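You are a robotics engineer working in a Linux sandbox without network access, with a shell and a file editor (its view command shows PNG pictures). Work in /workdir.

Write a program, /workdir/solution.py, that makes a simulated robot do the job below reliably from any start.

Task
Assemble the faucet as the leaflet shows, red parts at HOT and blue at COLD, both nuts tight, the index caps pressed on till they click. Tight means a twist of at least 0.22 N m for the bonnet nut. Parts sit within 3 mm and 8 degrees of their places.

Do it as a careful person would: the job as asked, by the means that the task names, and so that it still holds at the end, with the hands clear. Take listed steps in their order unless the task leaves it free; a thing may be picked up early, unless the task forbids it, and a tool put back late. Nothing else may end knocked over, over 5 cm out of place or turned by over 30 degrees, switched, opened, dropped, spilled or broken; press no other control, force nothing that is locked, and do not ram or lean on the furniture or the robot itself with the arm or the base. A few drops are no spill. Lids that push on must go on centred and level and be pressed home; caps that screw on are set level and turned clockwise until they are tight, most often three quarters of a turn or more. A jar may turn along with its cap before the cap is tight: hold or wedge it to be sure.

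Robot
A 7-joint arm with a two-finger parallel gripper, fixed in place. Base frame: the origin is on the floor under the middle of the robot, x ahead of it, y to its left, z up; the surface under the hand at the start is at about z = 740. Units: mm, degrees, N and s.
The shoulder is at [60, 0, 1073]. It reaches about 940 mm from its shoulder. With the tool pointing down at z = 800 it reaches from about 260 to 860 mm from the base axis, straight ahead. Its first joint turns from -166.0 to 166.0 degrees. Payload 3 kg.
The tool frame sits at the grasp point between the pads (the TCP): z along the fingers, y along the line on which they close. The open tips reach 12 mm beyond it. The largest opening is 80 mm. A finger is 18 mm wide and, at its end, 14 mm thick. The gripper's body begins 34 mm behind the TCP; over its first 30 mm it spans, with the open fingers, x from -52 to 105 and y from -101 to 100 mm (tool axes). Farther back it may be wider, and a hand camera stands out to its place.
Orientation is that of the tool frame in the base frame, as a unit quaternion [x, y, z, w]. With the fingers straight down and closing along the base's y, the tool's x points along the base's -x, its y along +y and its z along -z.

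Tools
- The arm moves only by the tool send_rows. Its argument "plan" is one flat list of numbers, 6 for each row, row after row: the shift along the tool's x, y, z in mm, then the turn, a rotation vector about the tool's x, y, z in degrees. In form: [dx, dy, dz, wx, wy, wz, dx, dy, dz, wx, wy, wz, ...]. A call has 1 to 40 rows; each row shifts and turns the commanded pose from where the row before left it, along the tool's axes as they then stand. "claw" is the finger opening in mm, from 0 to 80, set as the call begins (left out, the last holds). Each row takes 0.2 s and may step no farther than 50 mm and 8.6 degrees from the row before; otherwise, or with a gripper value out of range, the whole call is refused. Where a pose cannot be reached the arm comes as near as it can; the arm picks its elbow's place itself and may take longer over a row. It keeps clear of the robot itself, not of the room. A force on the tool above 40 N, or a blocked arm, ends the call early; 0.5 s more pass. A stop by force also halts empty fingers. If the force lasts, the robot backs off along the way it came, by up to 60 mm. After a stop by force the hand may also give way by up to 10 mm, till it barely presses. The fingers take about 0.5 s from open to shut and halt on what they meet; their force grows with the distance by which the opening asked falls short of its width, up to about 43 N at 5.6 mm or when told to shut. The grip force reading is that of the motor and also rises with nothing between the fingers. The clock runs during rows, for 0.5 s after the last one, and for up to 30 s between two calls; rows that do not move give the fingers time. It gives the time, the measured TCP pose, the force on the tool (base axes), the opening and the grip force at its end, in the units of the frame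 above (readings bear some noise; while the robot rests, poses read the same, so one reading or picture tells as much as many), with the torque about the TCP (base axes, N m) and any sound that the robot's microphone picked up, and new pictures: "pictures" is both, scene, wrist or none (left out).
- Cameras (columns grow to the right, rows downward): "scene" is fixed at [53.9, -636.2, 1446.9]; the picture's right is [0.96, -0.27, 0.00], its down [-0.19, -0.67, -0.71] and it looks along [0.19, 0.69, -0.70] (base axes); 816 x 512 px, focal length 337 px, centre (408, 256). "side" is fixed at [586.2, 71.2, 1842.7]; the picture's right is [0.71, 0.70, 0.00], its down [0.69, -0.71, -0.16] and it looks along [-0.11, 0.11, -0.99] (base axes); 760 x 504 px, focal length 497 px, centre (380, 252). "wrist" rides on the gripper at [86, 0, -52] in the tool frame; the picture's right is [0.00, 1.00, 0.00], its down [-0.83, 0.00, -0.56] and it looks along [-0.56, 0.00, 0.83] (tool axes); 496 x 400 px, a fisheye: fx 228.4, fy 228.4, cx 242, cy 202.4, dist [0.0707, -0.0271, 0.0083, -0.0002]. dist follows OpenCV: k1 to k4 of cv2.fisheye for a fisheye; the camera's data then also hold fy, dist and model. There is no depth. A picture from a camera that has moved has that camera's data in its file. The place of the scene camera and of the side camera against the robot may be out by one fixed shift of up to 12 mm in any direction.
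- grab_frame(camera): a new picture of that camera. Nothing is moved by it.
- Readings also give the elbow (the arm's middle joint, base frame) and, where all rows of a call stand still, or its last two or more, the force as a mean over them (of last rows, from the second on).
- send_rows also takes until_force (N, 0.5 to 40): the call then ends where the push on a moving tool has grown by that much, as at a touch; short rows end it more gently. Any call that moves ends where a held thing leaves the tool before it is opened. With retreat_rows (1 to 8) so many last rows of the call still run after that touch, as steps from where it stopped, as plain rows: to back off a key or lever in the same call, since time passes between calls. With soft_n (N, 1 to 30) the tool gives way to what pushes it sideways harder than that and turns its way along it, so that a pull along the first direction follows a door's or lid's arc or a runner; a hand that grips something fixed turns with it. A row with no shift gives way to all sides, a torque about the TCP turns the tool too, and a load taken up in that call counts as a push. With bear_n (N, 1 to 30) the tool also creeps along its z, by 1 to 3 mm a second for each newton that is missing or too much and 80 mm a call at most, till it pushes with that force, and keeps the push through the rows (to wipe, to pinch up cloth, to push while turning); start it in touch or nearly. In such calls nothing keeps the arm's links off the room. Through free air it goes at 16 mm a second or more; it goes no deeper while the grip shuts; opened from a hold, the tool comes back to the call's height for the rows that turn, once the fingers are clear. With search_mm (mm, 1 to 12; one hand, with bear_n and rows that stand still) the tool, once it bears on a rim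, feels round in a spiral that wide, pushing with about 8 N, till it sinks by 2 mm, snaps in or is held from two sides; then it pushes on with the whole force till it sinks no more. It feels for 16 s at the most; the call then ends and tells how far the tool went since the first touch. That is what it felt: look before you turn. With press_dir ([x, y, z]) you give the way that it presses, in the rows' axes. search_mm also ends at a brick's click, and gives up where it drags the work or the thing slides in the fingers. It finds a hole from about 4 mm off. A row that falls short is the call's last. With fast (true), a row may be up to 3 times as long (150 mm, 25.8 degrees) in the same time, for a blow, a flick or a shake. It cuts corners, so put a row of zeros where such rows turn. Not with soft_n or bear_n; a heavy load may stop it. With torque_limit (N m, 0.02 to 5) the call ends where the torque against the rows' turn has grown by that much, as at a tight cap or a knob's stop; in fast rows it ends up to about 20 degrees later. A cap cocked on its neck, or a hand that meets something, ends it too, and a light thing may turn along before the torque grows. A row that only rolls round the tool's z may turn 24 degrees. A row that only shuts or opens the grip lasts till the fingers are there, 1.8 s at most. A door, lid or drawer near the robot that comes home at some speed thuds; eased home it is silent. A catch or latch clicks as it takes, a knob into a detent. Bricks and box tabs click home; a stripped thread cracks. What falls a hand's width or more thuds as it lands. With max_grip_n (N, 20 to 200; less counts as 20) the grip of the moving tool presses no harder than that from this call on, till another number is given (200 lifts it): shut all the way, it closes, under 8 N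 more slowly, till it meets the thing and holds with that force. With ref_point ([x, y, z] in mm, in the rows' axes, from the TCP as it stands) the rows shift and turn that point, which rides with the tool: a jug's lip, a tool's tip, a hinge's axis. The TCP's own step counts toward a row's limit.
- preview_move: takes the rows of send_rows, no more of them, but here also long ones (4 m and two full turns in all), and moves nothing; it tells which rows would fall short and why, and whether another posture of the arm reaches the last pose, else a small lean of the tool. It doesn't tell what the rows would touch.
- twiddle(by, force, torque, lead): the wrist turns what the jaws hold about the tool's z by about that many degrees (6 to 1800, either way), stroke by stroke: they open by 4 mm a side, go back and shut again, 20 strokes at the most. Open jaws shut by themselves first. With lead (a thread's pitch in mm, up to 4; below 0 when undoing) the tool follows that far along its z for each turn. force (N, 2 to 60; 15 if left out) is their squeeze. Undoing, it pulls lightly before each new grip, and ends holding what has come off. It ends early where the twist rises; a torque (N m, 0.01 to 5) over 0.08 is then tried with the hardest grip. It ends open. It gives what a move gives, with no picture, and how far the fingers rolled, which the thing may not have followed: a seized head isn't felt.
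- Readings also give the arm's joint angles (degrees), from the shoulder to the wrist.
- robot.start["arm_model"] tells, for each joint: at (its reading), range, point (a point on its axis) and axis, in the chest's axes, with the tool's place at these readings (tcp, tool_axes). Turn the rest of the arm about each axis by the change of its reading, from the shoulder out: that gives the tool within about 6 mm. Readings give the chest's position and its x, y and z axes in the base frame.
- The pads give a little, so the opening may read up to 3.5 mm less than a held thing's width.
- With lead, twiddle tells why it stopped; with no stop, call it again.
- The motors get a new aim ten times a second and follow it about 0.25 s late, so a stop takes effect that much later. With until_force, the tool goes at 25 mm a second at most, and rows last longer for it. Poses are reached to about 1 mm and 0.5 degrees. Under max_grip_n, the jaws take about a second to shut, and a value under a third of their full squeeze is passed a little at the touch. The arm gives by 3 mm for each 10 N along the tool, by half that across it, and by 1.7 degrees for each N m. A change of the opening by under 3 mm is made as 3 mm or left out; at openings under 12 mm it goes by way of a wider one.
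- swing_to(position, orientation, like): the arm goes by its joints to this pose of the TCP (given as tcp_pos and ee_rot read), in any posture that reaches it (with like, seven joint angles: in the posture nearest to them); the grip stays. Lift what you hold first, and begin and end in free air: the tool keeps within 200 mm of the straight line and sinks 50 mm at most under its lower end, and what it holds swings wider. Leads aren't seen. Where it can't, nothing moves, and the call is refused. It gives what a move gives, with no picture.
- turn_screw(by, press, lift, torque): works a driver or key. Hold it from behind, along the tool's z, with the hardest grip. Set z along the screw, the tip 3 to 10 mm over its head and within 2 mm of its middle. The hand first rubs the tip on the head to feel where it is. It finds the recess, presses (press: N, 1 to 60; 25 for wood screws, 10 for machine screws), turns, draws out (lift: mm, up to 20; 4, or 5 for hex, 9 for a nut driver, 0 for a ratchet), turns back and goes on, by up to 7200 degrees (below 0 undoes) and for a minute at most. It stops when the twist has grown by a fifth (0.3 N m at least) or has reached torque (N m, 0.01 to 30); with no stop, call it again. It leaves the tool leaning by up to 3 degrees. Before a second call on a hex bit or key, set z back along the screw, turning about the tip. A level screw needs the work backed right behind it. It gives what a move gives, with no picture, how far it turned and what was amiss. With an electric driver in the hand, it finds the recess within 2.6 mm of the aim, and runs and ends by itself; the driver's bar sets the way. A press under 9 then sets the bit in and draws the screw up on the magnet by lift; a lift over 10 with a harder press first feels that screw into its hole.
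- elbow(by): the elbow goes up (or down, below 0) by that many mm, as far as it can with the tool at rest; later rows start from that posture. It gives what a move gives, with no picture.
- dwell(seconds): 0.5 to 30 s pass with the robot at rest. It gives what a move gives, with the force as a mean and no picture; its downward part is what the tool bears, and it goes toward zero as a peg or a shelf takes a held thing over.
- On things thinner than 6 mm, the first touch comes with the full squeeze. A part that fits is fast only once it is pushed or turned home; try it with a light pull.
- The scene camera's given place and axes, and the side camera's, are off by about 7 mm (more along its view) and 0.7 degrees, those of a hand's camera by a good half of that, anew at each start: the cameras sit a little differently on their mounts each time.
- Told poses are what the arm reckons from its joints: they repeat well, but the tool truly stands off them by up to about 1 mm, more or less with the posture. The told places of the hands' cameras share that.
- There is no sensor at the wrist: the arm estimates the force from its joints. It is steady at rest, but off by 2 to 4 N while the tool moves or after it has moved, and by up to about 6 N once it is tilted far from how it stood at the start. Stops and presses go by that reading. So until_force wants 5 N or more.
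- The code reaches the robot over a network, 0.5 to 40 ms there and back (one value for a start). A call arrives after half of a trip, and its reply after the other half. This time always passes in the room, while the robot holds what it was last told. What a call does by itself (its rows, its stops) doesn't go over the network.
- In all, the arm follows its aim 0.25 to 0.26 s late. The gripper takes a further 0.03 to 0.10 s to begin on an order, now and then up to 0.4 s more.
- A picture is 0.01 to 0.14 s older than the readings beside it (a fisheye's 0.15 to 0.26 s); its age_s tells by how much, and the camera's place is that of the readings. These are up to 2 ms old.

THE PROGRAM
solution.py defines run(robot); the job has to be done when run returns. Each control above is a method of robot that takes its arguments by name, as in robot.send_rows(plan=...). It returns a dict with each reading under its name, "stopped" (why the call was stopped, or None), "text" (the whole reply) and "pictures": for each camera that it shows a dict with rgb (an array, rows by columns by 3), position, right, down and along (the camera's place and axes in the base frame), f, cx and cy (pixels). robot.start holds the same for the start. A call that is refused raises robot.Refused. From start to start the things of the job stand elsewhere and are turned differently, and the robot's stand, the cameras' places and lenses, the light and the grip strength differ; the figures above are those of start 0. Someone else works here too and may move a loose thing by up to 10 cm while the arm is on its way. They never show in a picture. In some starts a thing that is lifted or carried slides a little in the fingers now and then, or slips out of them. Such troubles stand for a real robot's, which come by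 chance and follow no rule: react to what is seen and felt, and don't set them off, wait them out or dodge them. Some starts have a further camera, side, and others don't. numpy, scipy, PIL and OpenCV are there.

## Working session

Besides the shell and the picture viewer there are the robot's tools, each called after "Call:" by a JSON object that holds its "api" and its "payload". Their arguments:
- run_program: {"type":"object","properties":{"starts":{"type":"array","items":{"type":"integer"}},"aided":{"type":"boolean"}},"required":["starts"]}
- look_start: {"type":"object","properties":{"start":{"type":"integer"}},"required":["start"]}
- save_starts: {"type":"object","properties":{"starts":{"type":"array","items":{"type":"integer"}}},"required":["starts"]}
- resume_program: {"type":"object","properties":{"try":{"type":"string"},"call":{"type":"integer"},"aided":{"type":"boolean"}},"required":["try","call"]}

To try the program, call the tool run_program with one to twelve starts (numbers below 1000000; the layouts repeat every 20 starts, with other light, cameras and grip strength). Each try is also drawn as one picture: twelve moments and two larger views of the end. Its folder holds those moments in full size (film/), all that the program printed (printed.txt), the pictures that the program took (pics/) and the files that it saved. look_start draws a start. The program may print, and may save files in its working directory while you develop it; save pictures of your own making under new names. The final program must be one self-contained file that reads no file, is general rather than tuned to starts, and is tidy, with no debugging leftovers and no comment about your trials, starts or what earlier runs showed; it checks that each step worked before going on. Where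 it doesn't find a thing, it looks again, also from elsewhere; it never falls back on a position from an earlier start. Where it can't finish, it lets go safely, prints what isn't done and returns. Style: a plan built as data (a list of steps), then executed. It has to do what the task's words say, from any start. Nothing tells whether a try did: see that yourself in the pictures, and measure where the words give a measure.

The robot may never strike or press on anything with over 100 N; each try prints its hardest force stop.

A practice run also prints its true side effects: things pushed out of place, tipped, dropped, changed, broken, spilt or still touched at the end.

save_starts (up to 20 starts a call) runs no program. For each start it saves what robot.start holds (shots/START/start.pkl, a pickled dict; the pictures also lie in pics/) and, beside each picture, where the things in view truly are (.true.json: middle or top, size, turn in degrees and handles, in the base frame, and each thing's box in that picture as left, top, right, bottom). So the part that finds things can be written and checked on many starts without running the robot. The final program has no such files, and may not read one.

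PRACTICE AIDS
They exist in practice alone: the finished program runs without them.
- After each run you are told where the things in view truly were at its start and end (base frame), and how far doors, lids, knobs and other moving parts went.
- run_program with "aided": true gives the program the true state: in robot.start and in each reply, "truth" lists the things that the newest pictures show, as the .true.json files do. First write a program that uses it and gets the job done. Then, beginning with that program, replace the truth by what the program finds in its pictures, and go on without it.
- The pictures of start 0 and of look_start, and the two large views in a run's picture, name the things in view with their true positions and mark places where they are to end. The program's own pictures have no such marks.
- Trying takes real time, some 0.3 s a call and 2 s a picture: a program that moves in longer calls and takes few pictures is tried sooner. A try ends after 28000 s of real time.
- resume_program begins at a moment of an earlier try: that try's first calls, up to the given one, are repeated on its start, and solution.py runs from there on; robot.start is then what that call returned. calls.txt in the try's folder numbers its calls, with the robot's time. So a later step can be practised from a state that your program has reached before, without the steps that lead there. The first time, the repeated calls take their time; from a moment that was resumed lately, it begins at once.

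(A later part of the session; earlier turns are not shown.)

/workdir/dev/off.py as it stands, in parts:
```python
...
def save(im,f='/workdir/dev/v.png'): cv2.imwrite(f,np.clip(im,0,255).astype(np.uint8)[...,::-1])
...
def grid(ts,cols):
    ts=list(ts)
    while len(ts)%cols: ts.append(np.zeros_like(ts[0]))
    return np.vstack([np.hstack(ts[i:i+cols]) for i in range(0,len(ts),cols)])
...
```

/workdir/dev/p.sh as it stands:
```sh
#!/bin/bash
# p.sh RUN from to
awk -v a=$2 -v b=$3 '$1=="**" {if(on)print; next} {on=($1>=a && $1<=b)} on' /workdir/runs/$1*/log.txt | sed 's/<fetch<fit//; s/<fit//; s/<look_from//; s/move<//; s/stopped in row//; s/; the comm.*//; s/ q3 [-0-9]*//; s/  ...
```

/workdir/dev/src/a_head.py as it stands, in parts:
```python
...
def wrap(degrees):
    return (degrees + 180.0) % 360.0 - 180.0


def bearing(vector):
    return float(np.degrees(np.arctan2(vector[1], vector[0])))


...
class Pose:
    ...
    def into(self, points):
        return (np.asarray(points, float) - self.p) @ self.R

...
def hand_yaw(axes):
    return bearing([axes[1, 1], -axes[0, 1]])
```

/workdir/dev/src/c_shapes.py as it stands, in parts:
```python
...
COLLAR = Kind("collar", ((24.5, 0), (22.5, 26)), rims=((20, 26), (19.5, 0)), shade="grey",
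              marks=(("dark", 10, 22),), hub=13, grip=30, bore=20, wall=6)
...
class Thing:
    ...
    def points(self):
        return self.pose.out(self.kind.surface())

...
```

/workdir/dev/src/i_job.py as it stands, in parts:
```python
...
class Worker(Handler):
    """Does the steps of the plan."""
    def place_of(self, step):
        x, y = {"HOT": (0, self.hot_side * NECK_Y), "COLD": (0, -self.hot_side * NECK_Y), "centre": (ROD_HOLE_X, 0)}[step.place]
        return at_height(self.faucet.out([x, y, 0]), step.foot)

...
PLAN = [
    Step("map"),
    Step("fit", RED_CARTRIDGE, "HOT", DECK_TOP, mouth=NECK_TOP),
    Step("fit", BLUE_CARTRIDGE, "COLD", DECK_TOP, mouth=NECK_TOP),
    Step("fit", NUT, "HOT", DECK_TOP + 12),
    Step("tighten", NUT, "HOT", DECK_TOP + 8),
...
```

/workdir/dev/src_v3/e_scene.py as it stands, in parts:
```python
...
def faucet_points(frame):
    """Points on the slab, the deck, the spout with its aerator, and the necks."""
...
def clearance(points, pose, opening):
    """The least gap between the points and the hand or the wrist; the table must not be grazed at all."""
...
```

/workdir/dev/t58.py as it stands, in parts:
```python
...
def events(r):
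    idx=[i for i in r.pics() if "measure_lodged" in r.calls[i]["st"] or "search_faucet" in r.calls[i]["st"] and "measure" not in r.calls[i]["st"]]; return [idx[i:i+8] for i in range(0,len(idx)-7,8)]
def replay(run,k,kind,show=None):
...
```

Call:
{"api": "run_program", "payload": {"starts": [220,221,222,223,224,225,226,227,228,229], "aided": true}}

```text
start 220: the program ran to its end; ended at 1293 s after 571 calls; force stops 0; side effects: none; picture: runs/046_start220/film.png
truly, at the start (base frame, mm): red valve cartridge middle [692.0, 267.0, 772.0], turned -142.0 degrees; chrome collar middle [480.0, 618.0, 753.0], turned -80.0 degrees; acrylic knob middle [661.0, -74.0, 757.0], turned -87.0 degrees; blue valve cartridge middle [466.0, 174.0, 772.0], turned -56.0 degrees; chrome collar middle [460.0, 418.0, 753.0], turned 21.0 degrees; acrylic knob middle [579.0, -104.0, 757.0], turned 176.0 degrees; lift rod middle [490.0, -150.0, 790.0], turned -113.0 degrees; bonnet nut middle [690.0, 557.0, 750.0], turned -34.0 degrees; red index cap middle [516.0, 32.0, 747.0], turned 158.0 degrees; bonnet nut middle [592.0, 425.0, 750.0], turned -142.0 degrees; blue index cap middle [463.0, 51.0, 747.0], turned 157.0 degrees; rod block middle [489.0, -148.0, 755.0], turned -113.0 degrees; leaflet middle [857.0, 108.0, 873.0], turned -86.0 degrees
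truly, at the end (base frame, mm): red valve cartridge middle [590.0, 241.0, 819.0], turned -162.0 degrees; chrome collar middle [590.0, 139.0, 800.0], turned -126.0 degrees; acrylic knob middle [590.0, 241.0, 832.0], turned -54.0 degrees; blue valve cartridge middle [590.0, 139.0, 819.0], turned -16.0 degrees; chrome collar middle [591.0, 241.0, 800.0], turned -102.0 degrees; acrylic knob middle [590.0, 139.0, 832.0], turned -154.0 degrees; lift rod middle [490.0, -150.0, 790.0], turned -113.0 degrees; bonnet nut middle [590.0, 139.0, 805.0], turned -50.0 degrees; red index cap middle [590.0, 241.0, 852.0], turned 178.0 degrees; bonnet nut middle [590.0, 241.0, 805.0], turned -171.0 degrees; blue index cap middle [551.0, 164.0, 776.0], turned -115.0 degrees; rod block middle [489.0, -148.0, 755.0], turned -113.0 degrees; leaflet middle [857.0, 108.0, 873.0], turned -86.0 degrees
[123] fit the bonnet nut at COLD: the bonnet nut slipped out of the fingers
[135] fit the bonnet nut at COLD: the bonnet nut slipped out of the fingers
[236] insert2<fit [532.  321.2 896.6] heard: thud
[237] INJECT collar [(90, [-12.0, 248.0, 23.0])]
[239] fit the collar at HOT: the collar slipped out of the fingers
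[263] LODGED [-11.0, 248.0, 24.0] 90
[370] insert2<fit [540.7 104.6 885.5] heard: thud
[371] INJECT blue cap [(135, [-39.0, -26.0, 36.0])]
[373] fit the blue cap at COLD: the blue cap slipped out of the fingers
[389] LODGED [-39.0, -26.0, 36.0] 139
[389] fit the blue cap at COLD: there is no room to grip the blue cap
[405] LODGED [-39.0, -27.0, 36.0] 143
[412] fit the blue cap at COLD: the hand met something on its way in to the blue cap
[430] LODGED [-39.0, -27.0, 35.0] 142
[430] fit the blue cap at COLD: there is no room to grip the blue cap
[446] LODGED [-39.0, -26.0, 35.0] 139
[446] fit the blue cap at COLD: there is no room to grip the blue cap
[464] LODGED [-39.0, -26.0, 36.0] 139
[464] fit the blue cap at COLD: there is no room to grip the blue cap
[482] LODGED [-39.0, -26.0, 36.0] 139
[482] fit the blue cap at COLD: there is no room to grip the blue cap
[498] LODGED [-39.0, -26.0, 36.0] 139
[498] fit the blue cap at COLD: there is no room to grip the blue cap
[516] LODGED [-39.0, -26.0, 36.0] 139
[516] fit the blue cap at COLD: there is no room to grip the blue cap
[534] LODGED [-39.0, -26.0, 35.0] 139
[534] fit the blue cap at COLD: there is no room to grip the blue cap
[550] LODGED [-39.0, -27.0, 35.0] 143
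[550] fit the blue cap at COLD: there is no room to grip the blue cap
[568] LODGED [-39.0, -26.0, 36.0] 141
[568] fit the blue cap at COLD: there is no room to grip the blue cap
[568] Not done: fit the blue cap at COLD; press the blue cap at COLD; fit the lift rod at centre

start 221: the program ran to its end; ended at 1098 s after 545 calls; force stops 0; side effects: none; picture: runs/046_start221/film.png
truly, at the start (base frame, mm): red valve cartridge middle [662.0, 214.0, 772.0], turned 154.0 degrees; chrome collar middle [675.0, 131.0, 753.0], turned -161.0 degrees; acrylic knob middle [586.0, -391.0, 757.0], turned -171.0 degrees; blue valve cartridge middle [657.0, 254.0, 772.0], turned 70.0 degrees; chrome collar middle [463.0, 288.0, 753.0], turned 22.0 degrees; acrylic knob middle [649.0, -554.0, 757.0], turned -87.0 degrees; lift rod middle [487.0, -437.0, 790.0], turned -117.0 degrees; bonnet nut middle [567.0, 201.0, 750.0], turned -161.0 degrees; red index cap middle [463.0, -243.0, 747.0], turned -110.0 degrees; bonnet nut middle [406.0, 55.0, 750.0], turned 32.0 degrees; blue index cap middle [383.0, -375.0, 747.0], turned 45.0 degrees; rod block middle [485.0, -436.0, 755.0], turned -117.0 degrees; leaflet middle [771.0, -189.0, 873.0], turned -103.0 degrees
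truly, at the end (base frame, mm): red valve cartridge middle [590.0, -59.0, 819.0], turned 123.0 degrees; chrome collar middle [591.0, -60.0, 800.0], turned 179.0 degrees; acrylic knob middle [586.0, -391.0, 757.0], turned -171.0 degrees; blue valve cartridge middle [591.0, -161.0, 819.0], turned 41.0 degrees; chrome collar middle [672.0, -123.0, 766.0], turned 14.0 degrees; acrylic knob middle [649.0, -554.0, 757.0], turned -87.0 degrees; lift rod middle [487.0, -437.0, 790.0], turned -117.0 degrees; bonnet nut middle [590.0, -161.0, 805.0], turned 150.0 degrees; red index cap middle [463.0, -243.0, 747.0], turned -110.0 degrees; bonnet nut middle [590.0, -59.0, 805.0], turned 4.0 degrees; blue index cap middle [383.0, -375.0, 747.0], turned 45.0 degrees
[44] INJECT blue cartridge [(90, [91.0, 79.0, 10.0])]
[46] fit the blue cartridge at COLD: the blue cartridge slipped out of the fingers
[62] LODGED [95.0, 97.0, 10.0] 89
[268] INJECT collar [(111, [82.0, -12.0, 26.0])]
[270] fit the collar at COLD: the collar slipped out of the fingers
[333] find<fetch<fit [312.6 -56.8 880. ] out of reach, approached as far as the arm can: row 8 (row 8: joint 2, 4 at its end (1 is 
[333] fit the collar at COLD: the arm was stopped on its way
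[348] find<fetch<fit [ 278.  -141.   880.7] out of reach, approached as far as the arm can: row 12 (row 12: joint 4 at its end (1 is a
[348] fit the collar at COLD: the arm was stopped on its way
[363] find<fetch<fit [ 278.1 -143.   879.9] out of reach, approached as far as the arm can: row 11 (row 11: joint 4 at its end (1 is a
[363] fit the collar at COLD: the arm was stopped on its way
[408] find<fetch<fit [314.  -44.7 879.7] out of reach, approached as far as the arm can: row 10 (row 10: joint 2, 4 at its end (1 i
[408] fit the collar at COLD: the arm was stopped on its way
[434] fit the collar at COLD: the collar is no longer where it was
[442] fit the collar at COLD: the collar is no longer where it was
[450] fit the collar at COLD: the collar is no longer where it was
[480] fit the collar at COLD: the collar is no longer where it was
[488] fit the collar at COLD: the collar is no longer where it was
[525] find<fetch<fit [314.6 -40.3 880.5] out of reach, approached as far as the arm can: row 10 (row 10: joint 2, 4 at its end (1 i
[525] fit the collar at COLD: the arm was stopped on its way
[540] find<fetch<fit [ 286.8 -124.7  880.4] out of reach, approached as far as the arm can: row 12 (row 12: joint 2, 4 at its end (1 i
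[540] fit the collar at COLD: the arm was stopped on its way
[540] Not done: fit the collar at COLD; fit the knob at HOT; fit the knob at COLD; fit the red cap at HOT; press the red cap at HOT; fit the blue cap at COLD; press the blue cap at COLD; fit the lift rod at centre

start 222: the program ran to its end; ended at 1137 s after 603 calls; force stops 0; side effects: none; picture: runs/046_start222/film.png
truly, at the start (base frame, mm): red valve cartridge middle [162.0, 696.0, 772.0], turned 138.0 degrees; chrome collar middle [254.0, 515.0, 753.0], turned -17.0 degrees; acrylic knob middle [478.0, 547.0, 757.0], turned -10.0 degrees; blue valve cartridge middle [1.0, 624.0, 772.0], turned 133.0 degrees; chrome collar middle [266.0, 339.0, 753.0], turned 169.0 degrees; acrylic knob middle [550.0, 429.0, 757.0], turned 85.0 degrees; lift rod middle [520.0, 127.0, 790.0], turned -29.0 degrees; bonnet nut middle [300.0, 787.0, 750.0], turned -69.0 degrees; red index cap middle [493.0, 329.0, 747.0], turned 57.0 degrees; bonnet nut middle [413.0, 638.0, 750.0], turned 112.0 degrees; blue index cap middle [307.0, 392.0, 747.0], turned -85.0 degrees; rod block middle [519.0, 126.0, 755.0], turned -29.0 degrees
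truly, at the end (base frame, mm): red valve cartridge middle [352.0, 553.0, 819.0], turned 117.0 degrees; chrome collar middle [352.0, 553.0, 800.0], turned 107.0 degrees; acrylic knob middle [353.0, 552.0, 832.0], turned -100.0 degrees; blue valve cartridge middle [425.0, 481.0, 819.0], turned 93.0 degrees; chrome collar middle [425.0, 480.0, 800.0], turned 169.0 degrees; acrylic knob middle [424.0, 481.0, 832.0], turned 104.0 degrees; lift rod middle [402.0, 532.0, 810.0], turned 41.0 degrees; bonnet nut middle [425.0, 480.0, 805.0], turned 141.0 degrees; red index cap middle [352.0, 553.0, 853.0], turned 77.0 degrees; bonnet nut middle [353.0, 552.0, 805.0], turned -164.0 degrees; blue index cap middle [425.0, 481.0, 852.0], turned -165.0 degrees; leaflet middle [618.0, 661.0, 873.0], turned -42.0 degrees
[146] INJECT bonnet nut [(90, [128.0, 52.0, 18.0])]
[148] fit the bonnet nut at COLD: the bonnet nut slipped out of the fingers
[170] LODGED [128.0, 52.0, 18.0] 90
[175] fit the bonnet nut at COLD: the fingers did not close on the bonnet nut
[246] find<fetch<fit [326.6 458.4 947.9] heard: thud
[274] fit the bonnet nut at COLD: the fingers did not close on the bonnet nut
[382] INJECT collar [(180, [-86.0, 137.0, 13.0])]
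[384] fit the collar at HOT: the collar slipped out of the fingers

start 223: the program ran to its end; ended at 632 s after 316 calls; force stops 0; side effects: none; picture: runs/046_start223/film.png
truly, at the start (base frame, mm): red valve cartridge middle [720.0, 337.0, 772.0], turned 168.0 degrees; chrome collar middle [532.0, 441.0, 753.0], turned -144.0 degrees; acrylic knob middle [567.0, 46.0, 757.0], turned 9.0 degrees; blue valve cartridge middle [587.0, 318.0, 772.0], turned 22.0 degrees; chrome collar middle [660.0, 247.0, 753.0], turned 159.0 degrees; acrylic knob middle [550.0, -264.0, 757.0], turned -22.0 degrees; lift rod middle [626.0, -132.0, 790.0], turned -81.0 degrees; bonnet nut middle [746.0, 452.0, 750.0], turned 30.0 degrees; red index cap middle [557.0, -176.0, 747.0], turned -73.0 degrees; bonnet nut middle [901.0, 252.0, 750.0], turned -91.0 degrees; blue index cap middle [744.0, -143.0, 747.0], turned 80.0 degrees
truly, at the end (base frame, mm): red valve cartridge middle [690.0, 141.0, 819.0], turned -12.0 degrees; chrome collar middle [532.0, 441.0, 753.0], turned -144.0 degrees; acrylic knob middle [567.0, 46.0, 757.0], turned 9.0 degrees; blue valve cartridge middle [690.0, 40.0, 819.0], turned -7.0 degrees; chrome collar middle [660.0, 247.0, 753.0], turned 159.0 degrees; acrylic knob middle [550.0, -264.0, 757.0], turned -22.0 degrees; lift rod middle [626.0, -132.0, 790.0], turned -81.0 degrees; bonnet nut middle [781.0, 75.0, 750.0], turned 146.0 degrees; red index cap middle [557.0, -176.0, 747.0], turned -73.0 degrees; bonnet nut middle [690.0, 141.0, 805.0], turned 178.0 degrees; blue index cap middle [744.0, -143.0, 747.0], turned 80.0 degrees; rod block middle [624.0, -131.0, 755.0], turned -81.0 degrees; leaflet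 middle [905.0, -9.0, 873.0], turned -93.0 degrees
[28] INJECT red cartridge [(90, [21.0, 239.0, 10.0])]
[30] fit the red cartridge at HOT: the red cartridge slipped out of the fingers
[54] LODGED [12.0, 222.0, 10.0] 90
[229] INJECT bonnet nut [(180, [90.0, -16.0, 10.0])]
[231] fit the bonnet nut at COLD: the bonnet nut slipped out of the fingers
[253] LODGED [91.0, -16.0, 10.0] 180
[253] fit the bonnet nut at COLD: there is no room to grip the bonnet nut
[259] fit the bonnet nut at COLD: there is no room to grip the bonnet nut
[265] fit the bonnet nut at COLD: there is no room to grip the bonnet nut
[271] fit the bonnet nut at COLD: there is no room to grip the bonnet nut
[277] fit the bonnet nut at COLD: there is no room to grip the bonnet nut
[283] fit the bonnet nut at COLD: there is no room to grip the bonnet nut
[289] fit the bonnet nut at COLD: there is no room to grip the bonnet nut
[295] fit the bonnet nut at COLD: there is no room to grip the bonnet nut
[301] fit the bonnet nut at COLD: there is no room to grip the bonnet nut
[307] fit the bonnet nut at COLD: there is no room to grip the bonnet nut
[313] fit the bonnet nut at COLD: there is no room to grip the bonnet nut
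[313] Not done: fit the bonnet nut at COLD; tighten the bonnet nut at COLD; fit the collar at HOT; fit the collar at COLD; fit the knob at HOT; fit the knob at COLD; fit the red cap at HOT; press the red cap at HOT; fit the blue cap at COLD; press the blue cap at COLD; fit the lift rod at centre

start 224: the program ran to its end; ended at 817 s after 428 calls; force stops 3, the hardest at 40 N; side effects: none; picture: runs/046_start224/film.png
truly, at the start (base frame, mm): red valve cartridge middle [640.0, 279.0, 772.0], turned 28.0 degrees; chrome collar middle [681.0, 209.0, 753.0], turned -132.0 degrees; acrylic knob middle [591.0, 20.0, 757.0], turned 59.0 degrees; blue valve cartridge middle [894.0, 308.0, 772.0], turned 81.0 degrees; chrome collar middle [571.0, 138.0, 753.0], turned 115.0 degrees; acrylic knob middle [674.0, -179.0, 757.0], turned -24.0 degrees; lift rod middle [739.0, -352.0, 790.0], turned -115.0 degrees; bonnet nut middle [678.0, 356.0, 750.0], turned -40.0 degrees; red index cap middle [590.0, -147.0, 747.0], turned -50.0 degrees; bonnet nut middle [769.0, 289.0, 750.0], turned 9.0 degrees; blue index cap middle [625.0, -59.0, 747.0], turned 98.0 degrees; rod block middle [738.0, -351.0, 755.0], turned -115.0 degrees
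truly, at the end (base frame, mm): red valve cartridge middle [740.0, 90.0, 819.0], turned -32.0 degrees; chrome collar middle [740.0, 91.0, 800.0], turned -142.0 degrees; acrylic knob middle [741.0, 91.0, 832.0], turned -11.0 degrees; blue valve cartridge middle [739.0, -11.0, 819.0], turned -20.0 degrees; chrome collar middle [740.0, -11.0, 800.0], turned 105.0 degrees; acrylic knob middle [740.0, -11.0, 832.0], turned -14.0 degrees; lift rod middle [739.0, -352.0, 790.0], turned -115.0 degrees; bonnet nut middle [740.0, -11.0, 805.0], turned -91.0 degrees; red index cap middle [668.0, 41.0, 750.0], turned -22.0 degrees; bonnet nut middle [740.0, 91.0, 805.0], turned -20.0 degrees; blue index cap middle [625.0, -59.0, 747.0], turned 98.0 degrees; leaflet middle [969.0, -49.0, 873.0], turned -90.0 degrees
[28] INJECT red cartridge [(90, [-10.0, 204.0, 10.0])]
[30] fit the red cartridge at HOT: the red cartridge slipped out of the fingers
[52] LODGED [-11.0, 184.0, 9.0] 90
[309] fit the red cap at HOT: the red cap is no longer where it was
[328] INJECT red cap [(90, [-120.0, 26.0, 10.0])]
[330] fit the red cap at HOT: the red cap slipped out of the fingers
[352] LODGED [-121.0, 26.0, 9.0] 90
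[353] pick<fetch<fit [615.5  67.6 816.7] stopped in row 23: the force on the tool passed its limit at 40 N (the readings are from a
[353] fit the red cap at HOT: the arm was stopped on its way
[360] pick<fetch<fit [618.8  66.8 817.7] stopped in row 10: the force on the tool passed its limit at 40 N (the readings are from a
[360] fit the red cap at HOT: the arm was stopped on its way
[367] pick<fetch<fit [610.7  63.9 815.6] stopped in row 28: the force on the tool passed its limit at 40 N (the readings are from a
[367] fit the red cap at HOT: the arm was stopped on its way
[381] fit the red cap at HOT: the fingers did not close on the red cap
[395] fit the red cap at HOT: there is no room to grip the red cap
[401] fit the red cap at HOT: there is no room to grip the red cap
[407] fit the red cap at HOT: there is no room to grip the red cap
[413] fit the red cap at HOT: there is no room to grip the red cap
[419] fit the red cap at HOT: there is no room to grip the red cap
[425] fit the red cap at HOT: there is no room to grip the red cap
[425] Not done: fit the red cap at HOT; press the red cap at HOT; fit the blue cap at COLD; press the blue cap at COLD; fit the lift rod at centre

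start 225: the program ran to its end; ended at 706 s after 412 calls; force stops 0; side effects: none; picture: runs/046_start225/film.png
truly, at the start (base frame, mm): red valve cartridge middle [119.0, 687.0, 772.0], turned 78.0 degrees; chrome collar middle [-75.0, 642.0, 753.0], turned 14.0 degrees; acrylic knob middle [477.0, 312.0, 757.0], turned 55.0 degrees; blue valve cartridge middle [243.0, 421.0, 772.0], turned -146.0 degrees; chrome collar middle [347.0, 341.0, 753.0], turned -2.0 degrees; acrylic knob middle [627.0, 367.0, 757.0], turned 178.0 degrees; lift rod middle [531.0, 120.0, 790.0], turned -28.0 degrees; bonnet nut middle [99.0, 593.0, 750.0], turned 120.0 degrees; red index cap middle [521.0, 243.0, 747.0], turned -53.0 degrees; bonnet nut middle [234.0, 665.0, 750.0], turned 106.0 degrees; blue index cap middle [325.0, 240.0, 747.0], turned -117.0 degrees; rod block middle [529.0, 119.0, 755.0], turned -28.0 degrees
truly, at the end (base frame, mm): red valve cartridge middle [318.0, 517.0, 819.0], turned 59.0 degrees; chrome collar middle [390.0, 445.0, 800.0], turned -35.0 degrees; acrylic knob middle [318.0, 517.0, 832.0], turned 96.0 degrees; blue valve cartridge middle [390.0, 445.0, 819.0], turned -142.0 degrees; chrome collar middle [317.0, 517.0, 800.0], turned 39.0 degrees; acrylic knob middle [390.0, 446.0, 832.0], turned -162.0 degrees; lift rod middle [366.0, 496.0, 810.0], turned 42.0 degrees; bonnet nut middle [390.0, 445.0, 805.0], turned -24.0 degrees; red index cap middle [318.0, 517.0, 852.0], turned -22.0 degrees; bonnet nut middle [317.0, 517.0, 805.0], turned 76.0 degrees; blue index cap middle [390.0, 445.0, 853.0], turned -107.0 degrees; leaflet middle [467.0, 698.0, 873.0], turned -47.0 degrees
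[45] INJECT blue cartridge [(6, [-51.0, -14.0, 97.0])]
[46] SLIDE insert2<fit held blue cartridge off [ 2.  -0.5 10.8] tilt 6/-6 was [-0.3  0.5  0.1] -0
[55] fit the blue cartridge at COLD: the blue cartridge does not show in its place
[71] LODGED [-53.0, -12.0, 76.0] 8
[161] INJECT bonnet nut [(90, [97.0, -68.0, 18.0])]
[163] fit the bonnet nut at COLD: the bonnet nut slipped out of the fingers
[187] LODGED [97.0, -68.0, 18.0] 90

start 226: the program ran to its end; ended at 1082 s after 626 calls; force stops 0; side effects: none; picture: runs/046_start226/film.png
truly, at the start (base frame, mm): red valve cartridge middle [207.0, 546.0, 772.0], turned 147.0 degrees; chrome collar middle [176.0, 667.0, 753.0], turned -122.0 degrees; acrylic knob middle [488.0, 244.0, 757.0], turned -23.0 degrees; blue valve cartridge middle [-23.0, 810.0, 772.0], turned -157.0 degrees; chrome collar middle [301.0, 414.0, 753.0], turned 75.0 degrees; acrylic knob middle [238.0, 491.0, 757.0], turned -171.0 degrees; lift rod middle [510.0, 339.0, 790.0], turned -75.0 degrees; bonnet nut middle [139.0, 812.0, 750.0], turned -153.0 degrees; red index cap middle [446.0, 286.0, 747.0], turned -53.0 degrees; bonnet nut middle [218.0, 800.0, 750.0], turned 128.0 degrees; blue index cap middle [443.0, 413.0, 747.0], turned -129.0 degrees; rod block middle [508.0, 339.0, 755.0], turned -75.0 degrees
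truly, at the end (base frame, mm): red valve cartridge middle [318.0, 659.0, 819.0], turned 136.0 degrees; chrome collar middle [389.0, 587.0, 800.0], turned -168.0 degrees; acrylic knob middle [390.0, 586.0, 832.0], turned 66.0 degrees; blue valve cartridge middle [389.0, 586.0, 819.0], turned 176.0 degrees; chrome collar middle [318.0, 659.0, 800.0], turned 84.0 degrees; acrylic knob middle [318.0, 659.0, 832.0], turned 139.0 degrees; lift rod middle [366.0, 636.0, 810.0], turned -65.0 degrees; bonnet nut middle [390.0, 586.0, 805.0], turned 18.0 degrees; red index cap middle [318.0, 659.0, 852.0], turned -3.0 degrees; bonnet nut middle [317.0, 658.0, 805.0], turned -143.0 degrees; blue index cap middle [389.0, 586.0, 852.0], turned -109.0 degrees; rod block middle [509.0, 339.0, 755.0], turned -75.0 degrees; leaflet middle [493.0, 766.0, 873.0], turned -47.0 degrees
[41] fit the blue cartridge at COLD: the blue cartridge slipped out of the fingers
[75] SLIDE feel_down<insert<insert2 held blue cartridge off [ 2.4 -0.3 -1.6] tilt 7/6 was [-0.3 -0.3 -0.5] -0
[98] fit the bonnet nut at HOT: the bonnet nut slipped out of the fingers
[116] fit the bonnet nut at HOT: the bonnet nut slipped out of the fingers
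[147] LODGED [-121.0, 70.0, 10.0] 180
[154] fit the bonnet nut at HOT: the bonnet nut slipped out of the fingers
[366] insert2<fit [251.5 663.8 896. ] heard: thud
[367] INJECT collar [(180, [-71.0, 218.0, 13.0])]
[369] fit the collar at HOT: the collar slipped out of the fingers
[476] insert2<fit [395.1 565.7 888.6] heard: thud
[477] INJECT knob [(90, [41.0, -396.0, 25.0])]
[479] fit the knob at COLD: the knob slipped out of the fingers
[513] fit the knob at COLD: the knob slipped out of the fingers

start 227: the program ran to its end; ended at 806 s after 460 calls; force stops 0; side effects: none; picture: runs/046_start227/film.png
truly, at the start (base frame, mm): red valve cartridge middle [542.0, 660.0, 772.0], turned -96.0 degrees; chrome collar middle [297.0, 434.0, 753.0], turned -173.0 degrees; acrylic knob middle [512.0, 175.0, 757.0], turned -11.0 degrees; blue valve cartridge middle [403.0, 333.0, 772.0], turned -17.0 degrees; chrome collar middle [427.0, 413.0, 753.0], turned 166.0 degrees; acrylic knob middle [664.0, 204.0, 757.0], turned -163.0 degrees; lift rod middle [714.0, -28.0, 790.0], turned -28.0 degrees; bonnet nut middle [420.0, 506.0, 750.0], turned -147.0 degrees; red index cap middle [695.0, 96.0, 747.0], turned 97.0 degrees; bonnet nut middle [520.0, 576.0, 750.0], turned -143.0 degrees; blue index cap middle [604.0, 104.0, 747.0], turned -4.0 degrees; rod block middle [713.0, -29.0, 755.0], turned -28.0 degrees
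truly, at the end (base frame, mm): red valve cartridge middle [530.0, 375.0, 819.0], turned -25.0 degrees; chrome collar middle [602.0, 303.0, 800.0], turned 158.0 degrees; acrylic knob middle [602.0, 304.0, 832.0], turned -21.0 degrees; blue valve cartridge middle [602.0, 304.0, 819.0], turned -178.0 degrees; chrome collar middle [529.0, 376.0, 800.0], turned 156.0 degrees; acrylic knob middle [530.0, 376.0, 832.0], turned -153.0 degrees; lift rod middle [580.0, 353.0, 810.0], turned 34.0 degrees; bonnet nut middle [530.0, 375.0, 805.0], turned 173.0 degrees; red index cap middle [530.0, 375.0, 853.0], turned 128.0 degrees; bonnet nut middle [602.0, 303.0, 805.0], turned 178.0 degrees; blue index cap middle [602.0, 304.0, 852.0], turned 17.0 degrees; leaflet middle [799.0, 390.0, 873.0], turned -39.0 degrees
[42] INJECT red cartridge [(90, [114.0, 193.0, 9.0])]
[44] fit the red cartridge at HOT: the red cartridge slipped out of the fingers
[68] LODGED [105.0, 211.0, 10.0] 90
[124] INJECT blue cartridge [(90, [-122.0, -91.0, 10.0])]
[126] fit the blue cartridge at COLD: the blue cartridge slipped out of the fingers
[148] LODGED [-121.0, -71.0, 10.0] 90

start 228: the program ran to its end; ended at 771 s after 444 calls; force stops 0; side effects: none; picture: runs/046_start228/film.png
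truly, at the start (base frame, mm): red valve cartridge middle [52.0, 628.0, 772.0], turned 115.0 degrees; chrome collar middle [116.0, 465.0, 753.0], turned -132.0 degrees; acrylic knob middle [520.0, 401.0, 757.0], turned 52.0 degrees; blue valve cartridge middle [236.0, 656.0, 772.0], turned 151.0 degrees; chrome collar middle [196.0, 428.0, 753.0], turned 132.0 degrees; acrylic knob middle [561.0, 185.0, 757.0], turned -136.0 degrees; lift rod middle [469.0, 268.0, 790.0], turned -13.0 degrees; bonnet nut middle [155.0, 636.0, 750.0], turned 4.0 degrees; red index cap middle [425.0, 139.0, 747.0], turned 18.0 degrees; bonnet nut middle [171.0, 555.0, 750.0], turned 28.0 degrees; blue index cap middle [348.0, 296.0, 747.0], turned 1.0 degrees; rod block middle [468.0, 267.0, 755.0], turned -13.0 degrees
truly, at the end (base frame, mm): red valve cartridge middle [318.0, 517.0, 819.0], turned -161.0 degrees; chrome collar middle [391.0, 445.0, 800.0], turned -162.0 degrees; acrylic knob middle [318.0, 518.0, 832.0], turned 62.0 degrees; blue valve cartridge middle [389.0, 445.0, 819.0], turned 132.0 degrees; chrome collar middle [318.0, 518.0, 800.0], turned 130.0 degrees; acrylic knob middle [390.0, 445.0, 832.0], turned -106.0 degrees; lift rod middle [366.0, 496.0, 810.0], turned -2.0 degrees; bonnet nut middle [390.0, 445.0, 805.0], turned 48.0 degrees; red index cap middle [318.0, 518.0, 853.0], turned 57.0 degrees; bonnet nut middle [317.0, 517.0, 805.0], turned 1.0 degrees; blue index cap middle [389.0, 445.0, 853.0], turned 12.0 degrees; leaflet middle [516.0, 694.0, 873.0], turned -41.0 degrees; rod block middle [469.0, 268.0, 755.0], turned -13.0 degrees
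[32] INJECT red cartridge [(90, [-143.0, 134.0, 10.0])]
[34] fit the red cartridge at HOT: the red cartridge slipped out of the fingers
[56] LODGED [-157.0, 121.0, 10.0] 90
[78] set_down<fetch<fit [ 22.4 569.1 808. ] out of reach, approached as far as the arm can: row 7 (row 7: joint 6 at its end (1 is at 
[221] INJECT bonnet nut [(0, [138.0, 16.0, 10.0])]
[223] fit the bonnet nut at COLD: the bonnet nut slipped out of the fingers
[245] LODGED [138.0, 17.0, 10.0] 0

start 229: the program ran to its end; ended at 833 s after 469 calls; force stops 0; side effects: none; picture: runs/046_start229/film.png
truly, at the start (base frame, mm): red valve cartridge middle [321.0, 637.0, 772.0], turned -74.0 degrees; chrome collar middle [116.0, 572.0, 753.0], turned 128.0 degrees; acrylic knob middle [323.0, 286.0, 757.0], turned 24.0 degrees; blue valve cartridge middle [250.0, 659.0, 772.0], turned -99.0 degrees; chrome collar middle [146.0, 434.0, 753.0], turned -170.0 degrees; acrylic knob middle [494.0, 415.0, 757.0], turned -80.0 degrees; lift rod middle [627.0, 238.0, 790.0], turned -58.0 degrees; bonnet nut middle [203.0, 752.0, 750.0], turned -23.0 degrees; red index cap middle [507.0, 142.0, 747.0], turned -49.0 degrees; bonnet nut middle [196.0, 629.0, 750.0], turned 127.0 degrees; blue index cap middle [474.0, 324.0, 747.0], turned -7.0 degrees; leaflet middle [530.0, 682.0, 873.0], turned -39.0 degrees
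truly, at the end (base frame, mm): red valve cartridge middle [317.0, 517.0, 819.0], turned -74.0 degrees; chrome collar middle [391.0, 445.0, 800.0], turned 99.0 degrees; acrylic knob middle [389.0, 445.0, 832.0], turned 24.0 degrees; blue valve cartridge middle [390.0, 445.0, 819.0], turned -120.0 degrees; chrome collar middle [317.0, 517.0, 800.0], turned -180.0 degrees; acrylic knob middle [318.0, 517.0, 832.0], turned -100.0 degrees; lift rod middle [366.0, 496.0, 810.0], turned -8.0 degrees; bonnet nut middle [390.0, 445.0, 805.0], turned -68.0 degrees; red index cap middle [317.0, 517.0, 852.0], turned 1.0 degrees; bonnet nut middle [317.0, 517.0, 805.0], turned 94.0 degrees; blue index cap middle [390.0, 445.0, 853.0], turned -133.0 degrees; leaflet middle [530.0, 682.0, 873.0], turned -39.0 degrees
[205] INJECT collar [(0, [161.0, -127.0, 13.0])]
[207] fit the collar at COLD: the collar slipped out of the fingers
[313] insert2<fit [422.9 397.6 885.1] heard: thud
[314] INJECT blue cap [(180, [-133.0, -102.0, 7.0])]
[316] fit the blue cap at COLD: the blue cap slipped out of the fingers
[338] LODGED [-132.0, -102.0, 8.0] 180
[361] SLIDE move<travel<set_down held blue cap off [ 2.1  0.7 -0. ] tilt 160/140 was [ 1.8 -0.  -0. ] 0
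[379] set_down<fetch<fit [451.8 271.9 768.4] out of reach, approached as far as the arm can: row 13 (row 13: joint 6 at its end (1 is a
[415] fit the blue cap at COLD: the blue cap cannot be gripped straight
```

```bash
cd /workdir/dev; ./p.sh 046_start224 350 395 170 | grep -v "^3.. .* look<"; ./p.sh 046_start221 270 333 120 | grep -v "^... .* look<" | cut -c1-110
```

```text
351 607.4 travel<look_at<look_round<measure<search_faucet<ml2<find [571.1 47.9 887.7] tw 14 ln 0 o 29.9/0 F [-2. -1.5 -2.9] Tz 0.03 
** LODGED [-121.0, 26.0, 9.0] 90
353 615.2 travel<come_down<pick [615.5 67.6 816.7] tw 163 ln 30 o 25.8/0 F [-4.5 -0.3 -3. ] Tz 0.16 23: the force on the tool passed its limit at 40 N (the readings are f
** fit the red cap at HOT: the arm was stopped on its way
354 618.3 travel<look_at<measure<find [606. 143.3 887.2] tw 85 ln 0 o 25.8/0 F [-2. 0.2 -2.5] Tz 0.00 
356 620.7 travel<look_at<look_round<measure<find [609.5 13.6 887. ] tw 78 ln 0 o 25.8/0 F [-3.5 0.9 -3.1] Tz 0.12 
358 623.7 travel<look_at<look_round<measure<find [569.5 48.2 886.9] tw 14 ln 0 o 25.8/0 F [-1.6 -0.8 -2.1] Tz 0.07 
360 630.6 travel<come_down<pick [618.8 66.8 817.7] tw -27 ln 30 o 25.8/0 F [-0.9 1.3 -1. ] Tz 0.12 10: the force on the tool passed its limit at 40 N (the readings are fr
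** fit the red cap at HOT: the arm was stopped on its way
361 634.2 travel<look_at<measure<find [647. 141.2 886.9] tw 57 ln 0 o 25.8/0 F [-0.7 -0.4 -0.9] Tz 0.03 
363 636.7 travel<look_at<look_round<measure<find [592.8 20.5 887.2] tw 58 ln 0 o 25.8/0 F [-1.6 -0.7 -0.3] Tz 0.10 
365 639.7 travel<look_at<look_round<measure<find [568. 65.8 886.9] tw -8 ln 0 o 25.8/0 F [-2. 1.4 -2.5] Tz -0.02 
367 651.2 travel<come_down<pick [610.7 63.9 815.6] tw 183 ln 45 o 25.8/0 F [-2.3 1.1 -3. ] Tz 0.04 28: the force on the tool passed its limit at 40 N (the readings are fr
** fit the red cap at HOT: the arm was stopped on its way
368 654.9 travel<look_at<measure<find [605.2 143.1 886.2] tw 85 ln 0 o 25.8/0 F [-2.3 0. -1.8] Tz -0.04 
370 657.6 travel<look_at<look_round<measure<find [608.6 14.4 886.9] tw 79 ln 0 o 25.8/0 F [-2. 1.1 -2. ] Tz 0.05 
372 660.5 travel<look_at<look_round<measure<find [570. 48.7 886.6] tw 14 ln 0 o 25.8/0 F [-1.3 -0.8 -2.6] Tz 0.09 
374 672.9 travel<come_down<draw_out [600.7 153.6 803.7] tw 86 ln 42 o 29.9/0 F [-0.9 0.1 -2.7] Tz 0.23 
376 676.6 lower<come_down<draw_out [600.8 154. 756.9] tw 86 ln 42 o 29.9/0 F [-1.9 0. -0.7] Tz 0.17 
377 681.1 draw_out [616.9 74.7 756.6] tw 94 ln 42 o 29.9/0 F [-2.5 0.4 -2.6] Tz 0.24 
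378 682.4 shut<take<draw_out [616.9 74.7 756.7] tw 94 ln 42 o 0.0/29 F [-2.4 -2.1 -2.1] Tz 0.26 
379 683.7 open<take<draw_out [616.9 74.7 756.7] tw 94 ln 42 o 29.9/0 F [-2.4 -2.1 -2.1] Tz 0.27 
380 684.8 open<draw_out [616.9 74.7 756.7] tw 94 ln 42 o 29.9/0 F [-2.4 -2.1 -2.1] Tz 0.27 
381 687.5 draw_out [600.6 153. 802.7] tw 86 ln 42 o 29.9/0 F [-2.5 -1. -2.5] Tz 0.37 
** fit the red cap at HOT: the fingers did not close on the red cap
382 690.0 travel<look_at<measure<find [605.6 142.7 885.9] tw 85 ln 0 o 29.9/0 F [-1. 0.3 -3.5] Tz 0.06 
384 694.3 travel<survey<guesses<find [ 648.7 340.2 1034.6] tw -30 ln 0 o 29.9/0 F [-1.9 0.5 -1.9] Tz 0.06 
386 697.0 travel<survey<guesses<find [ 647. 40.4 1035.4] tw -4 ln 0 o 29.9/0 F [-0.2 1.5 -2.7] Tz 0.10 
388 700.5 travel<survey<guesses<find [ 649. -258.9 1035.3] tw 24 ln 0 o 29.9/0 F [-1.5 0. -2.4] Tz -0.18 
390 705.5 travel<look_at<measure<find [632.6 -20.4 887.6] tw 62 ln 0 o 29.9/0 F [-1.9 1.1 -2.4] Tz 0.07 
392 708.1 travel<look_at<look_round<measure<find [651.2 -4.5 887.8] tw 70 ln 0 o 29.9/0 F [-1.3 1.1 -0.7] Tz 0.02 
394 712.2 travel<look_at<look_round<measure<find [629.5 77.1 887.3] tw -48 ln 0 o 29.9/0 F [-2.4 0.7 -1.4] Tz 0.05 
** fit the red cap at HOT: there is no room to grip the red cap
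270 483.9 insert2 [568. -85.9 895.9] tw 90 ln 3 o 0.0/36 F [ 0.8 -1.5 -0.3] Tz -0.02 held collar off [-23.8 -1
** fit the collar at COLD: the collar slipped out of the fingers
271 488.1 travel<search_faucet<ml2<find [ 563.5 -112.9 1028. ] tw 12 ln 0 o 57.4/0 F [ 1.2 -0.7 -1.7] Tz -0.21
273 491.0 travel<search_faucet<ml2<find [ 481. 183.3 1027.6] tw -21 ln 0 o 57.4/0 F [ 0.5 -0.2 0.8] Tz -0.04 
275 495.2 travel<search_faucet<ml2<find [ 507.4 -417.2 1026.7] tw 45 ln 0 o 57.4/0 F [ 1.1 -1. -1.1] Tz -0.05 
277 498.1 travel<search_faucet<ml2<find [ 493.7 -117. 947.9] tw 18 ln 0 o 57.4/0 F [ 0.8 -2.5 0.2] Tz -0.01 
279 500.8 travel<search_faucet<ml2<find [ 629.5 -129.6 878.6] tw -39 ln 0 o 57.4/0 F [ 1. -0.8 -0.7] Tz 0.10 
281 506.8 travel<search_faucet<ml2<find [524. 4.9 879. ] tw 128 ln 1 o 57.4/0 F [ 2.8 -0.6 -0.9] Tz -0.01 
283 511.7 travel<search_faucet<ml2<find [ 664.5 -183.5 879. ] tw 4 ln 1 o 57.4/0 F [ 2.1 0.1 -0.4] Tz 0.04 
285 517.6 travel<search_faucet<ml2<find [ 497. -145.9 880. ] tw 186 ln 0 o 57.4/0 F [ 1.2 -0.2 1.1] Tz -0.11 
287 522.1 travel<look_at<measure<search_faucet<ml2<find [697.1 -44.3 879.6] tw 84 ln 0 o 57.4/0 F [ 1.1 -0.8 0
289 525.1 travel<look_at<look_round<measure<search_faucet<ml2<find [ 655.1 -162.4 880.3] tw 75 ln 0 o 57.4/0 F
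291 528.8 travel<look_at<look_round<measure<search_faucet<ml2<find [637.5 -99.4 881.1] tw -21 ln 0 o 57.4/0 F 
293 535.0 travel<survey<guesses<find [ 503.3 189.2 1028.4] tw -23 ln 0 o 57.4/0 F [ 3. -0.7 1.3] Tz -0.02 
295 538.5 travel<survey<guesses<find [ 504.5 -109.9 1028.7] tw 14 ln 0 o 57.4/0 F [ 1.5 -0.9 -2.9] Tz -0.08 
297 542.3 travel<survey<guesses<find [ 504.7 -411.3 1027.5] tw 43 ln 0 o 57.4/0 F [ 1.5 -0.4 0.6] Tz 0.01 
299 547.4 right_posture<travel<look_at<measure<find [ 412.1 -325.6 1079.6] tw 65 ln 0 o 57.4/0 F [ 1.8 -0.5 -2
300 549.9 swing_to<right_posture<travel<look_at<measure<find [ 412.3 -326.1 1080.2] tw 65 ln 0 o 57.4/0 F [ 0.
301 555.2 travel<look_at<measure<find [268.2 524.4 880.4] tw 62 ln 0 o 57.4/0 F [ 1.8 -0.7 -1.8] Tz -0.03 
303 558.8 travel<look_at<look_round<measure<find [347.7 421.1 880.1] tw 64 ln 0 o 57.4/0 F [1.5 0.2 1.1] Tz 0.
305 561.7 travel<look_at<look_round<measure<find [371. 462.7 880. ] tw 124 ln 0 o 57.4/0 F [2.5 0.1 0. ] Tz -0
307 568.0 right_posture<travel<look_at<measure<find [ 326.8 398.4 1080.1] tw 65 ln 0 o 57.4/0 F [ 0.9 -1.1 1.7
308 570.4 swing_to<right_posture<travel<look_at<measure<find [ 327.9 398.1 1079.6] tw 65 ln 0 o 57.4/0 F [ 1. 
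309 575.6 travel<look_at<measure<find [ 397.7 -579.7 879.4] tw 80 ln 0 o 57.4/0 F [ 2.1 -1.1 0.5] Tz 0.03 
311 578.3 travel<look_at<look_round<measure<find [ 276.7 -612. 880.9] tw 81 ln 0 o 57.4/0 F [ 1.8 -1. -1.5] Tz
313 581.2 travel<look_at<look_round<measure<find [ 292.2 -568.2 880.6] tw 17 ln 0 o 57.4/0 F [ 1.2 -1.3 1.8] T
315 587.5 right_posture<travel<look_at<measure<find [ 241.9 -444.9 1079.9] tw 65 ln 0 o 57.4/0 F [ 1.2 -0.7 -0
316 591.7 swing_to<right_posture<travel<look_at<measure<find [ 241.8 -444.1 1080.2] tw 65 ln 0 o 57.4/0 F [ 0.
317 593.7 travel<look_at<measure<find [ 402.2 -333.3 880.4] tw 54 ln 0 o 57.4/0 F [ 1.8 -2.8 0.4] Tz -0.03 
319 596.2 travel<look_at<measure<find [ 402.7 -312.3 880.4] tw 62 ln 0 o 57.4/0 F [ 0.4 -0.5 -0.3] Tz 0.01 
321 598.9 travel<look_at<look_round<measure<find [ 280.6 -343.8 880. ] tw 67 ln 0 o 57.4/0 F [ 0.9 -1.7 -0.1] 
323 601.8 travel<look_at<look_round<measure<find [ 311.7 -377.6 880.4] tw 127 ln 0 o 57.4/0 F [ 0.6 -1. 1.7] T
325 608.7 travel<look_at<measure<find [401.5 -35.9 880.5] tw 16 ln 0 o 57.4/0 F [ 0.6 -0.6 -0.3] Tz 0.01 
327 611.0 travel<look_at<measure<find [405.9 -23.2 880.6] tw 14 ln 0 o 57.4/0 F [ 1.8 -0.3 0.3] Tz -0.01 
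329 613.3 travel<look_at<measure<find [407.3 -11.3 880.6] tw 12 ln 0 o 57.4/0 F [ 1.1 -2.9 -1.5] Tz 0.02 
331 618.6 travel<look_at<look_round<measure<find [356.3 -51.5 880.2] tw 140 ln 0 o 57.4/0 F [ 2.3 -1.1 0.6] Tz
333 621.8 travel<look_at<look_round<measure<find [312.6 -56.8 880. ] tw 85 ln 0 o 57.4/0 F [ 1.1 -2.6 -0.7] Tz
** fit the collar at COLD: the arm was stopped on its way
```

```bash
cd /workdir/dev; cat > t60.py <<'E'
from t58 import *
S=[]
r=Run('046_start221'); print(events(r), r.frame.p, r.leaflet.p)
replay('046_start221',1,COLLAR,S); replay('046_start221',2,COLLAR)
r=Run('046_start224'); print(r.frame.p)
for i in (353,360,367):
    c=r.calls[i]; p=Pose(c['p'],c['R']); print(i,r.frame.into(c['p']),'yaw',wrap(hand_yaw(c['R'])-bearing(r.frame.R[:,0])),'lean',180-p.tilt,'open',c['opening'])
    w=Worker.__new__(Worker); w.faucet=r.frame; w.hot_side=1
    for nm,pts in [('faucet',faucet_points(r.frame))]+[(s.kind.name+s.place,Thing(s.kind,Pose(w.place_of(s))).points()) for s in PLAN[9:11]]: print('   ',nm,clearance(pts,p,c['opening']))
    print([ (t['name'],r.frame.into(t['centre']).round()) for t in c['truth'] if 'cap' in t['name'] or 'rod' in t['name']])
save(grid(S,8))
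E
python t60.py
```

```text
[[48, 50, 52, 54, 56, 58, 60, 62], [272, 274, 276, 278, 280, 282, 284, 286]] [ 590.15 -110.53  765.  ] [ 680.56 -169.08  740.  ]
046_start221 1 collar true (array([ 82., -12.,   1.]), 111)
   peak [100. -20. -24.] 0.67 (array([ 88., -13.,  -2.]), 74, 0.081)
   peak [-16.  16.  16.] 0.21 NoneTraceback (most recent call last):
  File "/workdir/dev/t60.py", line 4, in <module>
    replay('046_start221',1,COLLAR,S); replay('046_start221',2,COLLAR)
                                       ~~~~~~^^^^^^^^^^^^^^^^^^^^^^^^^
  File "/workdir/dev/t58.py", line 6, in replay
    new=[a.view(i) for i in events(a)[k]]; T={}
                            ~~~~~~~~~^^^
IndexError: list index out of range
```

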